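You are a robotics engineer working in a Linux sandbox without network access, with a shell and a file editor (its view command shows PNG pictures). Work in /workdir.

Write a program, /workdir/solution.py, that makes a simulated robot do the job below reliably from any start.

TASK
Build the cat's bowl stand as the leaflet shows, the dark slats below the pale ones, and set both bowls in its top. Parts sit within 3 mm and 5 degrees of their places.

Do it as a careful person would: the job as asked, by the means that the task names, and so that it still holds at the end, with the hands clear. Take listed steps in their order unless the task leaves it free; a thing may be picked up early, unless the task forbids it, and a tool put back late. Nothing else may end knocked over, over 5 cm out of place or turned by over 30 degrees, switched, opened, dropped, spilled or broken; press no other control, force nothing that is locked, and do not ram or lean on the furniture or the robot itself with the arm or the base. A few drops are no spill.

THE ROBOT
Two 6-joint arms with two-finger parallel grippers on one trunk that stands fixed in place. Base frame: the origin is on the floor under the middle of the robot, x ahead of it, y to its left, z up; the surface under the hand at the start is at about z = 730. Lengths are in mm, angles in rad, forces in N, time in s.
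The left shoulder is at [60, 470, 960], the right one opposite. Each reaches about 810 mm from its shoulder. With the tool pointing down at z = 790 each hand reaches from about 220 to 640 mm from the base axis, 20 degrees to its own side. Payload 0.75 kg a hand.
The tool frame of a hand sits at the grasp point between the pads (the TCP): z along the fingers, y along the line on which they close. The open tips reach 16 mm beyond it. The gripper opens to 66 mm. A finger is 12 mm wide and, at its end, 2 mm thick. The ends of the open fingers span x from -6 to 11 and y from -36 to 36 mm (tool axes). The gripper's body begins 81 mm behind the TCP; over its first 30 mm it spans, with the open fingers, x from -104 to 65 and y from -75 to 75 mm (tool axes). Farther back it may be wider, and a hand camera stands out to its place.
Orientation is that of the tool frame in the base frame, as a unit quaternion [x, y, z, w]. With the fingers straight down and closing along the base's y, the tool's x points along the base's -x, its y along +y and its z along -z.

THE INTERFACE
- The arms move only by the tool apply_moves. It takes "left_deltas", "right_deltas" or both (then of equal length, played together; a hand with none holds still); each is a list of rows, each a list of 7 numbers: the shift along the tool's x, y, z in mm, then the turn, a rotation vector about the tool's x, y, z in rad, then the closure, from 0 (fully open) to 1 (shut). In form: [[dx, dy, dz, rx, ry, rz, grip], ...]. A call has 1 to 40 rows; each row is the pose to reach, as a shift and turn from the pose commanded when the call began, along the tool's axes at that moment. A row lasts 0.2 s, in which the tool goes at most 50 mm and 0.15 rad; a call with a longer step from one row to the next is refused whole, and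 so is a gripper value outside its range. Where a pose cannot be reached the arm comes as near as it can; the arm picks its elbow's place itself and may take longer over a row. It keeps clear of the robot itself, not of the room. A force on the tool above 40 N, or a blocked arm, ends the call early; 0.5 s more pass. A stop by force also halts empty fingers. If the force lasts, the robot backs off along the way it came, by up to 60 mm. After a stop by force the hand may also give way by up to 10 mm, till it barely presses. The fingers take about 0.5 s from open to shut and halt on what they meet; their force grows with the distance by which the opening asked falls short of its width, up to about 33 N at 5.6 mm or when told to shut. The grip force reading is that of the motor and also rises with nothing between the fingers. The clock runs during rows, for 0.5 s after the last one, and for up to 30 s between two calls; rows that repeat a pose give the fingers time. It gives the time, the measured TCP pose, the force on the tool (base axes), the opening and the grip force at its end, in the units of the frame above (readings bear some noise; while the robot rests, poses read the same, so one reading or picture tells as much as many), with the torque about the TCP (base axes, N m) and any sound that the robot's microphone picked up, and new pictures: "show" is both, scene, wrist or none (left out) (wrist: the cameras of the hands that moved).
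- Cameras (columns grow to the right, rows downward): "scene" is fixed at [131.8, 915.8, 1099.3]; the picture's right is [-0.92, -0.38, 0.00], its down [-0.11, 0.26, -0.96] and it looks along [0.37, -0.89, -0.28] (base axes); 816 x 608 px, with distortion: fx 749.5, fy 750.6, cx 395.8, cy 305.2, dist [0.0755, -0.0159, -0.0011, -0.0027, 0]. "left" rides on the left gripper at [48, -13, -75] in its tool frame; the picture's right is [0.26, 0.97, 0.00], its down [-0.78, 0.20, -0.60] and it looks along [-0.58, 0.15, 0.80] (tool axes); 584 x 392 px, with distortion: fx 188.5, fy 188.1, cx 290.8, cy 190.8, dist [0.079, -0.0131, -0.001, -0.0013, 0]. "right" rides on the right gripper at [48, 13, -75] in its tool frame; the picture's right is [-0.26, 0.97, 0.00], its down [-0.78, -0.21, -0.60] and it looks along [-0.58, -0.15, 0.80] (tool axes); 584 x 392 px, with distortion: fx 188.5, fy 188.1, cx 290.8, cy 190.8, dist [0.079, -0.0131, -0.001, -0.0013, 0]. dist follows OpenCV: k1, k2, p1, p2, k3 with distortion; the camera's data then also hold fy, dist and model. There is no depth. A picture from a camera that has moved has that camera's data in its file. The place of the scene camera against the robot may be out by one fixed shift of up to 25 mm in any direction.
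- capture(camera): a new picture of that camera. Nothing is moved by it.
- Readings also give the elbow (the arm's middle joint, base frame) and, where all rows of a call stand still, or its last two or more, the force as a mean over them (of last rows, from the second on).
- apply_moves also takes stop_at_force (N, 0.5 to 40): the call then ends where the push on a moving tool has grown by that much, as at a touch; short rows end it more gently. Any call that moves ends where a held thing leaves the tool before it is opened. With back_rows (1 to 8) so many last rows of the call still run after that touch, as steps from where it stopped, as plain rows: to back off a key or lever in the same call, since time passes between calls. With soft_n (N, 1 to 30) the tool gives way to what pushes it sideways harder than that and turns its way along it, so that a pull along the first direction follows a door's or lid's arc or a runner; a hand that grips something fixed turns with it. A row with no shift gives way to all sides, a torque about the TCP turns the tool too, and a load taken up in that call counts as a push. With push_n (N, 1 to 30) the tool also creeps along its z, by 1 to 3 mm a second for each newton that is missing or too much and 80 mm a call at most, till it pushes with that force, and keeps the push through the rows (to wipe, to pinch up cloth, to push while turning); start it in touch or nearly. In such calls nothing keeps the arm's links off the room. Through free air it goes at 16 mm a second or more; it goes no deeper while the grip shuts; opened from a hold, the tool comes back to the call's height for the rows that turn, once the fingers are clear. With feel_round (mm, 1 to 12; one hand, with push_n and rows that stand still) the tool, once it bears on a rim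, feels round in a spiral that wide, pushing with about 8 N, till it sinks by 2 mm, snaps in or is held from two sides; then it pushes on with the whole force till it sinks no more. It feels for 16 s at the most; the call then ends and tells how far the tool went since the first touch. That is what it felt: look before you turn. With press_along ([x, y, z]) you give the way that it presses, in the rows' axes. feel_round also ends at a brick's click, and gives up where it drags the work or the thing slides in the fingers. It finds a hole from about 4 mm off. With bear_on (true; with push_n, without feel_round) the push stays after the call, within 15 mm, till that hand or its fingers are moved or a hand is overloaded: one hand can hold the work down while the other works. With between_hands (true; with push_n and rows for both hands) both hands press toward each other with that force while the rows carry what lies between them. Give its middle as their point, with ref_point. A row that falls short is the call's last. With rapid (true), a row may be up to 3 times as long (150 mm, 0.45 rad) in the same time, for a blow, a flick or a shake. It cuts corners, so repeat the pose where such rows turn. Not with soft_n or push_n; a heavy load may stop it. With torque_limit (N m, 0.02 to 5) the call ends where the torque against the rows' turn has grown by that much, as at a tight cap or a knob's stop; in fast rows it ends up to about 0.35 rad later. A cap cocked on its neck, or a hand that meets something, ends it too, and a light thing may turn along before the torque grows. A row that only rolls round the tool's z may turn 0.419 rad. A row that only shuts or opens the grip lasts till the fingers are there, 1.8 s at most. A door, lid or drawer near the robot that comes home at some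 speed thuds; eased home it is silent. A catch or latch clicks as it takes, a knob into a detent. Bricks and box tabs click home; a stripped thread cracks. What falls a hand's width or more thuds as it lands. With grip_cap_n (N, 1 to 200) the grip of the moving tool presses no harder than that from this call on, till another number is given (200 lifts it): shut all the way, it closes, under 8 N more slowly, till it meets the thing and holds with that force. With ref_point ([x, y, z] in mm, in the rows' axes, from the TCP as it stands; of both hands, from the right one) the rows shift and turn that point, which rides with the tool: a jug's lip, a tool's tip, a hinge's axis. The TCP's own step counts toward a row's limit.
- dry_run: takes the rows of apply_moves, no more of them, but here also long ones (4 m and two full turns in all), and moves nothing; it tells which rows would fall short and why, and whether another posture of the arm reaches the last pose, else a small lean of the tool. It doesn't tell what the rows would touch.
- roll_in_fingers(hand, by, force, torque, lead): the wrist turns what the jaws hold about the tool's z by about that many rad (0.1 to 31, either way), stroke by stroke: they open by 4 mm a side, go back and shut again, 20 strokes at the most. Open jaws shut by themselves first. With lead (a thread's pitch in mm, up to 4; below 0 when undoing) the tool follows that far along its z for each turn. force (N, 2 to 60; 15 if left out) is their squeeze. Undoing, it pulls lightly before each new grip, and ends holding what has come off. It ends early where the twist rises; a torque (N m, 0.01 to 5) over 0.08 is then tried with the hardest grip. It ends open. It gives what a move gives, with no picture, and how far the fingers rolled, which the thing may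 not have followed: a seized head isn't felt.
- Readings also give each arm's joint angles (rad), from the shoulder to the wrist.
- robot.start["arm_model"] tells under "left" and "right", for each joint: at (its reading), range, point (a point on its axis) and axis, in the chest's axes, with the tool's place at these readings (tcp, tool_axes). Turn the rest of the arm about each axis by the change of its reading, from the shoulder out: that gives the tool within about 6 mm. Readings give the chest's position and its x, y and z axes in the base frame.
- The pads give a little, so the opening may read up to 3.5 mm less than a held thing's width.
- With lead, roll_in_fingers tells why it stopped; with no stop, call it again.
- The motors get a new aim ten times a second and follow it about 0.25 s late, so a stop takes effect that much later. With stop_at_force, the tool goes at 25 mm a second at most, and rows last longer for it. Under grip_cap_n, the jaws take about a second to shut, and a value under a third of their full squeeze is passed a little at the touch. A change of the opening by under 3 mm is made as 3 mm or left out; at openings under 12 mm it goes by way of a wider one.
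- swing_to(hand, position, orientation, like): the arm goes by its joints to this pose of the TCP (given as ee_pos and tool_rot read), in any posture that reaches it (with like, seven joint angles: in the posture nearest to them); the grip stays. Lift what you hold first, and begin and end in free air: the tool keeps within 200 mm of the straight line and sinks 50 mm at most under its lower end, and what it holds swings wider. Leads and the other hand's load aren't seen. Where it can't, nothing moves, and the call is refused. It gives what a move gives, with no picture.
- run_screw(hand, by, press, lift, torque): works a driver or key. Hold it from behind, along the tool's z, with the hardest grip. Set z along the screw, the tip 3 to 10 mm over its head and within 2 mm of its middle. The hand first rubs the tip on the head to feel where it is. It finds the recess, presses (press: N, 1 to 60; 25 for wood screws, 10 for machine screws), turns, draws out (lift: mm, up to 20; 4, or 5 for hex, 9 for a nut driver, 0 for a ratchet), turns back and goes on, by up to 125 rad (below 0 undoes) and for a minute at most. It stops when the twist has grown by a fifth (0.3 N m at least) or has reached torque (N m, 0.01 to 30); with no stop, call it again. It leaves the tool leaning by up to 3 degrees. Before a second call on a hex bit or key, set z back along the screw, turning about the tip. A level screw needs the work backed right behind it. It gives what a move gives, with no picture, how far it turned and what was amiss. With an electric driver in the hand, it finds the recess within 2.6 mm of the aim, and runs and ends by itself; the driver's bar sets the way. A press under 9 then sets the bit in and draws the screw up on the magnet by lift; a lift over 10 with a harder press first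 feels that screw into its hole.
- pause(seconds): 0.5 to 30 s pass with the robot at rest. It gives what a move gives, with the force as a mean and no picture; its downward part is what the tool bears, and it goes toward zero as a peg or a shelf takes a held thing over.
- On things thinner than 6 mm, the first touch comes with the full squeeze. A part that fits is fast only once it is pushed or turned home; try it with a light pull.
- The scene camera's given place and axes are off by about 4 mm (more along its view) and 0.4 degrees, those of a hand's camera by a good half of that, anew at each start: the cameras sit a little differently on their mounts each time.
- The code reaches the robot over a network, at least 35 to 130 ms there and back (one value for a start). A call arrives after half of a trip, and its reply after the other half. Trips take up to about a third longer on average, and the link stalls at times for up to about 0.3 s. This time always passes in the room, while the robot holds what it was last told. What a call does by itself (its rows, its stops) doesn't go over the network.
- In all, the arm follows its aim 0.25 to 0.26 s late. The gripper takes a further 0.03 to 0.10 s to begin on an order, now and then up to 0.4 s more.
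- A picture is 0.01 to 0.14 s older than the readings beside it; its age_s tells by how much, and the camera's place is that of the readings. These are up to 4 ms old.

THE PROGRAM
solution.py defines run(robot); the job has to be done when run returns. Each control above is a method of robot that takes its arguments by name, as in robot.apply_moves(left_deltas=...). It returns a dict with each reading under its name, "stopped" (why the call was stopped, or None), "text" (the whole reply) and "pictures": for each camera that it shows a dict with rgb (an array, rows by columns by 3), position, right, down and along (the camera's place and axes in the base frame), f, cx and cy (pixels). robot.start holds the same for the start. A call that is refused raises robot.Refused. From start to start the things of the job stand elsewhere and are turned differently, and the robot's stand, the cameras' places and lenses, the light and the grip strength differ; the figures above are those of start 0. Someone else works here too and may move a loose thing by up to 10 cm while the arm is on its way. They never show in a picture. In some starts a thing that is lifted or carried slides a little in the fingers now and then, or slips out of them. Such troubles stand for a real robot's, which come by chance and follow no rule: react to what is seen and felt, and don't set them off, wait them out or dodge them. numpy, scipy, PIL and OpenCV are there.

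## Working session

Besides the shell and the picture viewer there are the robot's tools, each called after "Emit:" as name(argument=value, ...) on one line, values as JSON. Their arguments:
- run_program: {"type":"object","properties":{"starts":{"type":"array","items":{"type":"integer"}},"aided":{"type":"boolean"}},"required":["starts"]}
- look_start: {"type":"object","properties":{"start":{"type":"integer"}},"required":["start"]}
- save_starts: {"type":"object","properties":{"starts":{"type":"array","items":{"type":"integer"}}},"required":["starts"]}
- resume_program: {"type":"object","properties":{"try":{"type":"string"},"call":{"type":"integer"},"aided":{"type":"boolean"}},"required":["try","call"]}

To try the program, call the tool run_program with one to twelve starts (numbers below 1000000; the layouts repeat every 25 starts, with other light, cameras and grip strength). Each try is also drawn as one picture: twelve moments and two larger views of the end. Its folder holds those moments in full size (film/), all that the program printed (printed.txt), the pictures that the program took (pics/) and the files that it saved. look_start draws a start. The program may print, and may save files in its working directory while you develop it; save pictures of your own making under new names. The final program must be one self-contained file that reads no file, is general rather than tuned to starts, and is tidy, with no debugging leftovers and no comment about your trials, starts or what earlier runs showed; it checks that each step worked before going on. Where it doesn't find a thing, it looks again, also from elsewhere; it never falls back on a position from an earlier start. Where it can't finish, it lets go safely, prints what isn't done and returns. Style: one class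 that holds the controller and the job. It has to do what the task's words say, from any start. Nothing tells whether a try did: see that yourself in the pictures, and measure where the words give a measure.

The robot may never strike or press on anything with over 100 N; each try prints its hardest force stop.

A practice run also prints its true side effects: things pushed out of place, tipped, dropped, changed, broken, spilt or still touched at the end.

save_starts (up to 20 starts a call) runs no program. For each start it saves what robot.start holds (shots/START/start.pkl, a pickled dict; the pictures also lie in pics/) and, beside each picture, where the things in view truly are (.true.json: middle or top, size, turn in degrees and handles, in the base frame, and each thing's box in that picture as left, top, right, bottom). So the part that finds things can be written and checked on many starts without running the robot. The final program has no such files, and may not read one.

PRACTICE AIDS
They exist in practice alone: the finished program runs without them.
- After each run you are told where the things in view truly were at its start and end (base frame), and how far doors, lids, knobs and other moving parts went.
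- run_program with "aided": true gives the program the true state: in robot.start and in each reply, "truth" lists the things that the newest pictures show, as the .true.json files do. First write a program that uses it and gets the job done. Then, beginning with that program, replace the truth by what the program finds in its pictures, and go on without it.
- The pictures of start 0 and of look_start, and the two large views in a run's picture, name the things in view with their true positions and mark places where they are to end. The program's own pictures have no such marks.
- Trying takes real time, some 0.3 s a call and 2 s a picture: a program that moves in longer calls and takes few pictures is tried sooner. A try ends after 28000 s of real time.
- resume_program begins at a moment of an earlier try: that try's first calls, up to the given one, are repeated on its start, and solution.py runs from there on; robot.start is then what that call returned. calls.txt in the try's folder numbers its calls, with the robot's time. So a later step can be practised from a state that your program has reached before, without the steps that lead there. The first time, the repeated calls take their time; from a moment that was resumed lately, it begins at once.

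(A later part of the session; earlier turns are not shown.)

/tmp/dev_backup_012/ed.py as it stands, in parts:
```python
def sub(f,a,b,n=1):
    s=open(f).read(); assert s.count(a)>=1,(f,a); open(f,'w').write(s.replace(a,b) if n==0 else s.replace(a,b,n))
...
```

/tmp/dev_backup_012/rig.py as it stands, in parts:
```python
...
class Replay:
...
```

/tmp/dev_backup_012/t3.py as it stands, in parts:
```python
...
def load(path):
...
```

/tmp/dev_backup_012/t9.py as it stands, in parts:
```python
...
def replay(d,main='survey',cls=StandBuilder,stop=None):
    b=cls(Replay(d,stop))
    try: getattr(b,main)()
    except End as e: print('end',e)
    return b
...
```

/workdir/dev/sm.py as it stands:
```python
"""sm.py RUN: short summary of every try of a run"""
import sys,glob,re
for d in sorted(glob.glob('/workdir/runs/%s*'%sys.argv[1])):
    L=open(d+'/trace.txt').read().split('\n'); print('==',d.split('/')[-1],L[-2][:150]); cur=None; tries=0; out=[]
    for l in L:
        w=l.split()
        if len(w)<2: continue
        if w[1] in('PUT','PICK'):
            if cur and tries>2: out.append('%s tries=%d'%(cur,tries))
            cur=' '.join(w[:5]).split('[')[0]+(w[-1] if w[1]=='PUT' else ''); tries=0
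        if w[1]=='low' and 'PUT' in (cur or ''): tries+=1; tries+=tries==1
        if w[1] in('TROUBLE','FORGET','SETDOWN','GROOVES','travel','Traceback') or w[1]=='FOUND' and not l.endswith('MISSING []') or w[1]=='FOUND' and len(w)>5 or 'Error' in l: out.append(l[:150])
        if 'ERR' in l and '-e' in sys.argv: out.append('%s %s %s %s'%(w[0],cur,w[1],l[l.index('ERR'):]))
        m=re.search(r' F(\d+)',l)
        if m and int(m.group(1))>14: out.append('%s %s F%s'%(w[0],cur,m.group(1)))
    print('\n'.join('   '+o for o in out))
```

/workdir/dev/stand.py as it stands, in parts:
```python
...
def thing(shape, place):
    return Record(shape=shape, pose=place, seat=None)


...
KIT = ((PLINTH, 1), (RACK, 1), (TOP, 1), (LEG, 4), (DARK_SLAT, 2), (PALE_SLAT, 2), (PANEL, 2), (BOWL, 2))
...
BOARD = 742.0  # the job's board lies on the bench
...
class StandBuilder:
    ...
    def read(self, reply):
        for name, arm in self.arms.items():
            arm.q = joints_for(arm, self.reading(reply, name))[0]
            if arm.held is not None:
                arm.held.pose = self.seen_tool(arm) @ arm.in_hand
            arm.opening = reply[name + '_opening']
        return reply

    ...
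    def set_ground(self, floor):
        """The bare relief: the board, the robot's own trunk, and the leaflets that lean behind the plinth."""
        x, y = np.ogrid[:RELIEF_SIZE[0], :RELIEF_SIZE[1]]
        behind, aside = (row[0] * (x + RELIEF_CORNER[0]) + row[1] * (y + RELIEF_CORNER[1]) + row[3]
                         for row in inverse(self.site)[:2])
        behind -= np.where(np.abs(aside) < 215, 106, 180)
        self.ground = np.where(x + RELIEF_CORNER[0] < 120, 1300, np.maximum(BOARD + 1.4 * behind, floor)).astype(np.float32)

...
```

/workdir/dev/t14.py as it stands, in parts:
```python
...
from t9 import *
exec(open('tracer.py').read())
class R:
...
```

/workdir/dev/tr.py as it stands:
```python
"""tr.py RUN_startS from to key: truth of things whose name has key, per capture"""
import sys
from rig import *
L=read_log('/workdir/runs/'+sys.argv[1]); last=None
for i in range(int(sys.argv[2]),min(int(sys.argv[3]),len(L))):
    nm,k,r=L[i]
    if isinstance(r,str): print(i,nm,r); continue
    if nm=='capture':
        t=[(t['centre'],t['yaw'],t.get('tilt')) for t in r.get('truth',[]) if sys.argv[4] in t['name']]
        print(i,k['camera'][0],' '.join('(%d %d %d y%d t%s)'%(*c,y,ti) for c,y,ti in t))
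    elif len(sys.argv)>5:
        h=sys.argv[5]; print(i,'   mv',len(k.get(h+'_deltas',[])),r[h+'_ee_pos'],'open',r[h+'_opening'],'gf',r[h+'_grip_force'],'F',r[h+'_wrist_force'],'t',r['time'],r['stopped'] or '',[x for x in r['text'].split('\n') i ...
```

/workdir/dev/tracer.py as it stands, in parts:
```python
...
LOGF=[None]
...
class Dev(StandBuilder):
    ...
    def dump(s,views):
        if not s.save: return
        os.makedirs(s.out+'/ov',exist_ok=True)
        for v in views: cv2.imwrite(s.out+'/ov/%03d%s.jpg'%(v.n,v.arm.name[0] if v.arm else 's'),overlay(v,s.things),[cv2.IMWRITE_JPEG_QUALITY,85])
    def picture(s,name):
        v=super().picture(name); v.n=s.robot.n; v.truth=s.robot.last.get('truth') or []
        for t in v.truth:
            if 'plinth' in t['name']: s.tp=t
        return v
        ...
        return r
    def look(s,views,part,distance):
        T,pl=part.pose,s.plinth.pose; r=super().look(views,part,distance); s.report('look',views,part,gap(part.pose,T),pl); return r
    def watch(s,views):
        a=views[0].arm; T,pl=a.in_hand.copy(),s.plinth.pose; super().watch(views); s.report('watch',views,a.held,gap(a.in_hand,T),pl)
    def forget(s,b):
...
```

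```bash
cd /workdir/dev && p(){ echo "--$1"; awk -v a=$2 -v b=$3 '{n=substr($1,2)+0; if(n>=a&&n<=b)print}' ../runs/013_start$1/trace.txt | sed 's/   */ /g' | cut -c1-135; }; p 28 265 312; p 31 295 332;  p 29 232 253; p 33 196 218
```

```text
--28
#265 look lrs 0.91 n=[48 71 47] [-0.3 0.2 -0.3|0.2 -1.3 0.3] goal [-0.2 0.3 -0.3|0.2 -1.3 0.3]
#265 PICK pale slat [ 526. -171. 758.] right [ -0. -90. 8.] h0/l20 cost 1.8 open 21 for near pale slat
#269 look rs 0.85 n=[ 97 108] [-0.2 -0.7 0.5|-0.6 0.1 0.2]
#271 low [-0.6 -0.6 0.2|0.1 -0.2 0.1] F1 
#272 down [-0.3 0.8 0.5|0.1 -0.1 0.1] F2 
#273 shut 6.9
#275 watch r 0.73 n=[45] [-1.3 0.3 -2.7|1.1 -2.4 -0.6] ERR[-1.1 0.4 2.5]
#275 PUT near pale slat [511. 63. 813.] h89/l17
#280 watch rls 0.67 n=[ 44 147 44] [1.3 -0.7 1.9|-0.3 2.5 0.5] goal [0.5 -0.7 55.3|-2.5 0.4 -0.2]
#281 low [-1.6 0.4 -3.1|-0.0 0.5 -0.1] F0 h 34.7..35.0
#283 watch rl 0.63 n=[ 43 135] [-1.9 2.6 -1.9|-6.5 -1.7 1.2] goal [-4.2 1.9 37.2|1.7 6.8 0.9] ERR[-3.3 0.9 2.6]
#284 down [1.2 2.8 7.3|0.6 -0.3 0.0] F7 h 30.8..33.6
#287 watch rls 0.71 n=[ 36 140 46] [1.1 -2.9 0.4|6.4 0.6 -1.1] goal [3.9 1.9 32.0|0.0 -6.7 -1.0]
#291 watch rls 0.77 n=[ 43 151 51] [-0.1 0.0 -0.2|-0.1 0.1 0.0] goal [4.8 2.0 56.0|-0.2 -6.8 -1.0]
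#292 low [-0.4 0.5 -0.6|0.1 -0.2 -0.0] F1 h 37.3..37.6
#294 watch rl 0.48 n=[ 43 139] [0.8 -0.5 1.7|-0.3 0.9 0.5] goal [-0.1 0.5 35.8|-0.8 0.2 -0.3]
#295 down [-0.6 1.1 2.3|0.2 0.1 0.1] F2 h 26.2..27.1
#298 watch rls 0.74 n=[ 34 129 49] [-1.4 1.1 -1.8|-2.3 -1.8 -0.0] goal [-1.8 1.7 28.6|1.9 2.2 1.0]
#302 watch rls 0.82 n=[ 43 150 49] [0.4 -0.4 -1.9|2.8 0.4 -0.4] goal [0.4 0.4 63.5|1.8 -0.7 0.0]
#303 low [-0.7 -1.0 0.2|-0.1 0.1 0.1] F2 h 38.0..38.3
#305 watch rl 0.47 n=[ 37 137] [0.6 -0.2 1.5|-0.5 0.5 0.2] goal [0.4 -0.6 35.4|-0.5 0.6 0.1]
#306 down [-0.2 1.6 2.3|0.2 0.2 -0.0] F2 h 26.2..27.2
#309 watch rls 0.46 n=[ 36 127 45] [-1.8 2.3 -1.5|-2.8 -2.1 -0.7] goal [-1.4 2.3 28.6|2.3 2.5 1.5] ERR[-2.5 1.2 1. ]
--31
#295 look lrs 0.91 n=[49 68 42] [-0.2 0.8 -0.1|0.3 -1.1 0.3] goal [-0.2 0.8 -0.1|0.3 -1.1 0.3]
#295 PICK pale slat [ 520. -228. 758.] right [ -0. -100. 8.] h0/l24 cost 2.3 open 21 for near pale slat
#299 look rs 0.94 n=[97 35] [0.1 -0.4 -0.0|0.1 0.0 0.1]
#301 low [1.4 1.2 0.7|-0.2 -0.1 0.1] F1 
#302 down [0.6 0.6 0.2|0.1 -0.1 -0.1] F1 
#303 shut 6.8
#305 watch r 0.66 n=[32] [0.2 -0.1 1.0|0.7 0.5 0.2]
#305 PUT near pale slat [507. 74. 813.] h90/l25
#310 watch rls 0.82 n=[ 32 148 57] [-0.5 -0.1 -0.8|0.2 -0.7 -0.1] goal [-0.1 0.5 53.1|0.5 -0.0 -0.1]
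#311 low [-0.8 0.3 -0.5|-0.1 0.3 0.3] F0 h 37.1..37.5
#313 watch rl 0.59 n=[ 28 140] [0.6 -0.3 0.3|-0.2 0.4 0.3] goal [-1.0 -0.2 36.8|-0.5 0.6 0.1]
#314 down [-0.0 0.3 1.1|0.4 0.2 0.0] F3 h 24.9..26.5
#317 watch rls 0.76 n=[ 21 137 50] [-1.7 2.5 -2.7|-4.3 -2.0 0.9] goal [-2.9 0.6 28.9|2.4 4.4 1.1]
#321 watch rls 0.86 n=[ 34 151 55] [0.0 -1.7 0.4|4.4 0.4 -1.4] goal [-1.8 0.9 60.6|2.1 -0.0 0.6]
#322 low [-0.9 -0.4 -0.6|-0.0 0.2 -0.2] F1 h 37.3..37.4
#324 watch rl 0.63 n=[ 28 139] [0.7 -0.6 1.0|-0.2 0.6 0.4] goal [0.3 -0.3 35.7|-0.5 0.4 -0.5]
#325 down [0.0 -0.0 0.9|0.0 -0.1 -0.1] F2 h 24.9..25.1
#328 watch rls 0.76 n=[ 20 134 51] [-0.5 1.8 -1.4|-4.3 -0.9 1.4] goal [-1.9 -0.2 26.5|0.9 4.4 0.5]
#332 watch rls 0.87 n=[ 34 149 56] [-0.1 -1.5 0.6|4.5 0.4 -1.6] goal [0.7 -0.1 58.7|0.7 -0.6 -0.0]
--29
#233 low [0.4 0.5 0.3|-0.3 -0.2 -0.1] F2 
#234 down [-0.3 1.2 -0.6|0.4 0.2 -0.2] F1 
#235 shut 6.8
#237 watch l 0.80 n=[46] [-1.2 0.2 -0.1|0.1 0.0 0.1]
#237 PUT far dark slat [651. 79. 780.] h-90/l35
#242 watch lrs 0.94 n=[ 45 140 58] [-0.0 0.1 -0.8|-0.6 0.0 0.3] goal [1.0 3.5 85.3|0.3 -0.6 0.4] bias 1.2
#243 low [0.3 -0.1 -0.6|0.3 -0.3 0.3] F0 h 68.1..69.6
#245 watch lr 0.91 n=[ 37 126] [0.3 0.4 0.5|0.2 0.2 -0.4] goal [1.5 -0.2 68.3|0.5 0.1 0.6]
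#246 down [0.6 -0.7 2.8|-0.4 -0.2 -0.3] F2 h 58.6..60.4
#249 watch lrs 0.90 n=[ 26 110 53] [-0.9 -1.1 -1.9|-0.1 -0.9 0.7] goal [-1.5 -1.1 60.9|-1.5 -0.6 -0.8]
#253 watch lrs 0.95 n=[ 46 147 56] [-0.8 0.2 -1.0|-0.0 -0.8 -0.1] goal [-0.1 -1.0 93.3|-2.4 -0.6 -0.6]
#253 TROUBLE the far dark slat is out of reach with this grasp
--33
#196 look rs 0.85 n=[100 75] [0.1 -0.1 0.2|-0.2 -0.0 0.2]
#198 low [-0.0 -0.3 0.1|-0.3 -0.0 -0.2] F2 
#199 down [0.2 0.5 -1.0|0.0 0.1 -0.2] F2 
#200 shut 7.1
#202 watch r 0.74 n=[49] [-0.7 -0.0 -0.6|0.5 -0.4 0.1]
#202 PUT near dark slat [510. 91. 781.] h89/l14
#207 watch rls 0.86 n=[ 49 144 45] [0.3 -0.2 0.7|0.3 0.7 0.1] goal [-0.4 0.3 80.6|-0.6 -0.2 0.0]
#208 low [-0.8 0.6 1.4|0.1 -0.1 -0.1] F-1 h 71.3..71.9
#210 watch rl 0.85 n=[ 49 139] [-0.0 -0.1 -0.1|0.0 0.1 0.1] goal [-0.4 0.9 71.7|0.0 -0.0 -0.3]
#211 down [-0.5 0.2 -2.6|0.2 0.0 0.2] F2 h 53.3..54.2
#214 watch rls 0.84 n=[ 39 130 46] [-1.0 0.5 -3.6|-0.1 -2.4 -0.3] goal [-1.0 0.1 57.3|2.6 0.1 0.4]
#218 watch rls 0.87 n=[ 48 149 45] [-0.3 -0.4 0.0|0.0 -0.1 0.2] goal [-1.0 -0.1 90.5|2.8 0.0 0.2]
#218 TROUBLE the near dark slat is out of reach with this grasp
```

```bash
cd /workdir/dev
python - <<'E'
from ed import *
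sub('tracer.py',"""    def look(s,views,part,distance):
""","""    snapf=None
    def snap(s,kind,views,part,arg=None):
        if s.snapf is None: s.snapf=open(s.out+'/snaps.pkl','wb')
        ix=lambda b: next((k for k,o in enumerate(s.things) if o is b),None)
        pickle.dump(dict(kind=kind,n=s.robot.n,arg=arg,part=ix(part),views=[(v.n,v.arm.name if v.arm else 'scene',v.arms) for v in views],
            things=[(b.shape.name,b.pose,b.seat.name if b.seat else None) for b in s.things],site=s.site,scene_pose=s.scene_pose,balance=dict(s.balance),
            goal=s.goal and (s.goal.name,s.goal.base.shape.name,s.goal.local,s.goal.entry),
            arms={n:dict({k:copy.copy(v) for k,v in vars(a).items() if k not in('held','lens')},held=ix(a.held)) for n,a in s.arms.items()}),s.snapf); s.snapf.flush()
    def look(s,views,part,distance):
        s.snap('look',views,part,distance)
""")
sub('tracer.py',"        a=views[0].arm; T,pl=a.in_hand.copy()","        s.snap('watch',views,views[0].arm.held); a=views[0].arm; T,pl=a.in_hand.copy()")
sub('tracer.py',"v.n=s.robot.n; v.truth","v.n=s.robot.n; v.arms={n:(a.q,a.opening) for n,a in s.arms.items()}; v.truth")
E
cp stand.py stand013.py
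cat > mksnap.py <<'E'
import sys
from t9 import *
exec(open('tracer.py').read())
Dev.save=False
for d in sys.argv[1:]:
    Dev.out=d; LOGF[0]=open(d+'/trace2.txt','w'); replay(d,'build',Dev)
E
cat > snap.py <<'E'
from t9 import *
import glob
exec(open('/workdir/dev/tracer.py').read())
SH={s.name:s for s,_ in KIT}
class Run:
    def __init__(s,name):
        s.d=glob.glob('/workdir/runs/'+name)[0]; s.R=Replay(s.d); s.snaps=[]
        with open(s.d+'/snaps.pkl','rb') as f:
            while True:
                try: s.snaps.append(pickle.load(f))
                except EOFError: break
    def at(s,n): return next(x for x in s.snaps if x['n']==n)
    def restore(s,x,cls=None):
        b=(cls or Dev)(s.R); b.snap=lambda *a:None; b.save=False; b.out='/tmp'
        for n,p,seat in x['things']:
            o={'plinth':b.plinth,'rack':b.rack}.get(n) or thing(SH[n],p); o.pose=p; b.things.append(o)
            if seat: o.seat=next(t for t in b.seats if t.name==seat); o.seat.part=o
        b.site,b.scene_pose,b.balance=x['site'],x['scene_pose'],x['balance']; b.set_ground(BOARD)
        for n,a in x['arms'].items():
            vars(b.arms[n]).update(copy.deepcopy(a)); b.arms[n].held=None if a['held'] is None else b.things[a['held']]
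        views=[]
        for n,name,arms in x['views']:
            for k,(q,o) in arms.items(): b.arms[k].q,b.arms[k].opening=q,o
            s.R.n=n-1; views.append(b.picture(name))
        if x['goal']: g=x['goal']; b.goal=Record(name=g[0],base=b.plinth if g[1]=='plinth' else b.rack,local=g[2],entry=g[3])
        return b,views,b.things[x['part']]
E
export OMP_NUM_THREADS=1 OPENBLAS_NUM_THREADS=1
(python mksnap.py ../runs/013_start{25,26,28,29} > ../v/o1.txt 2>&1 &  python mksnap.py ../runs/013_start{30,31,32,33} > ../v/o2.txt 2>&1; wait); cat ../v/o1.txt ../v/o2.txt; wc -l ../runs/013_*/trace*.txt | head -16 | awk '{printf "%s ",$1}'
```

```text
The stand is built and both bowls are in it.
Stopped because the right hand was stopped: out of reach
Not done: near right leg, near left leg, far dark slat, near dark slat, far pale slat, near pale slat, right end panel, left end panel, top, right bowl, left bowl
The stand is built and both bowls are in it.
The stand is built and both bowls are in it.
The stand is built and both bowls are in it.
The stand is built and both bowls are in it.
Stopped because no leg is found within reach
Not done: near left leg, far dark slat, near dark slat, far pale slat, near pale slat, right end panel, left end panel, top, right bowl, left bowl
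Stopped because the top is out of reach with this grasp
Not done: top, right bowl, left bowl
329 328 76 75 249 248 278 277 255 254 284 283 134 133 333 332 
```

```bash
cd /workdir; ls dev; wc -l dev/*.py; cat dev/build.py
```

```text
__pycache__
ba.py
build.py
cache.py
dbg.py
ed.py
exp1.py
exp2.py
find.py
geo.py
head.txt
job.py
mksnap.py
mont.py
old
ovs.py
par.sh
plan.py
rig.py
see.py
slips.py
sm.py
snap.py
stand.py
stand013.py
t10.py
t11.py
t12.py
t13.py
t14.py
t15.py
t16.py
t17.py
t18.py
t19.py
t20.py
t21.py
t22.py
t23.py
t24.py
t3.py
t6.py
t9.py
tr.py
tracer.py
vis.py
work.py
    75 dev/ba.py
    14 dev/build.py
    33 dev/cache.py
    22 dev/dbg.py
     4 dev/ed.py
    22 dev/exp1.py
    19 dev/exp2.py
   124 dev/find.py
   121 dev/geo.py
   255 dev/job.py
     6 dev/mksnap.py
    13 dev/mont.py
    13 dev/ovs.py
    87 dev/plan.py
    44 dev/rig.py
   186 dev/see.py
    31 dev/slips.py
    16 dev/sm.py
    26 dev/snap.py
  1717 dev/stand.py
  1717 dev/stand013.py
    15 dev/t10.py
    21 dev/t11.py
    32 dev/t12.py
     6 dev/t13.py
    26 dev/t14.py
    10 dev/t15.py
    26 dev/t16.py
     6 dev/t17.py
    19 dev/t18.py
    16 dev/t19.py
    27 dev/t20.py
     8 dev/t21.py
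    11 dev/t22.py
    17 dev/t23.py
     8 dev/t24.py
    36 dev/t3.py
    46 dev/t6.py
    11 dev/t9.py
    12 dev/tr.py
   105 dev/tracer.py
   672 dev/vis.py
   262 dev/work.py
  5937 total
"""python build.py [final | dev [MAIN]]: joins the pieces into dev/stand.py and writes solution.py"""
import sys,os,re
D='/workdir/dev/'
def text(n):
    s=open(D+n).read()
    return re.sub(r'^(from \S+ import .*|import \S+( as \S+)?)\n','',s,flags=re.M).strip('\n')+'\n'
HEAD=open(D+'head.txt').read()
body=HEAD+'\n'+text('geo.py')+'\n\n'+text('vis.py')+'\n\n'+''.join(text(n)+'\n\n' for n in ('plan.py',) if os.path.exists(D+n))+text('job.py')+''.join('\n'+text(n) for n in ('see.py','find.py','work.py') if os.path.exists(D+n))
open(D+'stand.py','w').write(body)
mode=sys.argv[1] if len(sys.argv)>1 else ''
if mode=='final':
    open('/workdir/solution.py','w').write(body+'\n\ndef run(robot):\n    StandBuilder(robot).build()\n')
elif mode=='dev':
    open('/workdir/solution.py','w').write(body+'\n\n'+open(D+'rig.py').read()+'\n'+open(D+'tracer.py').read()+'\ndef run(robot):\n    dev_run(robot,%r)\n'%(sys.argv[2] if len(sys.argv)>2 else 'build'))
```

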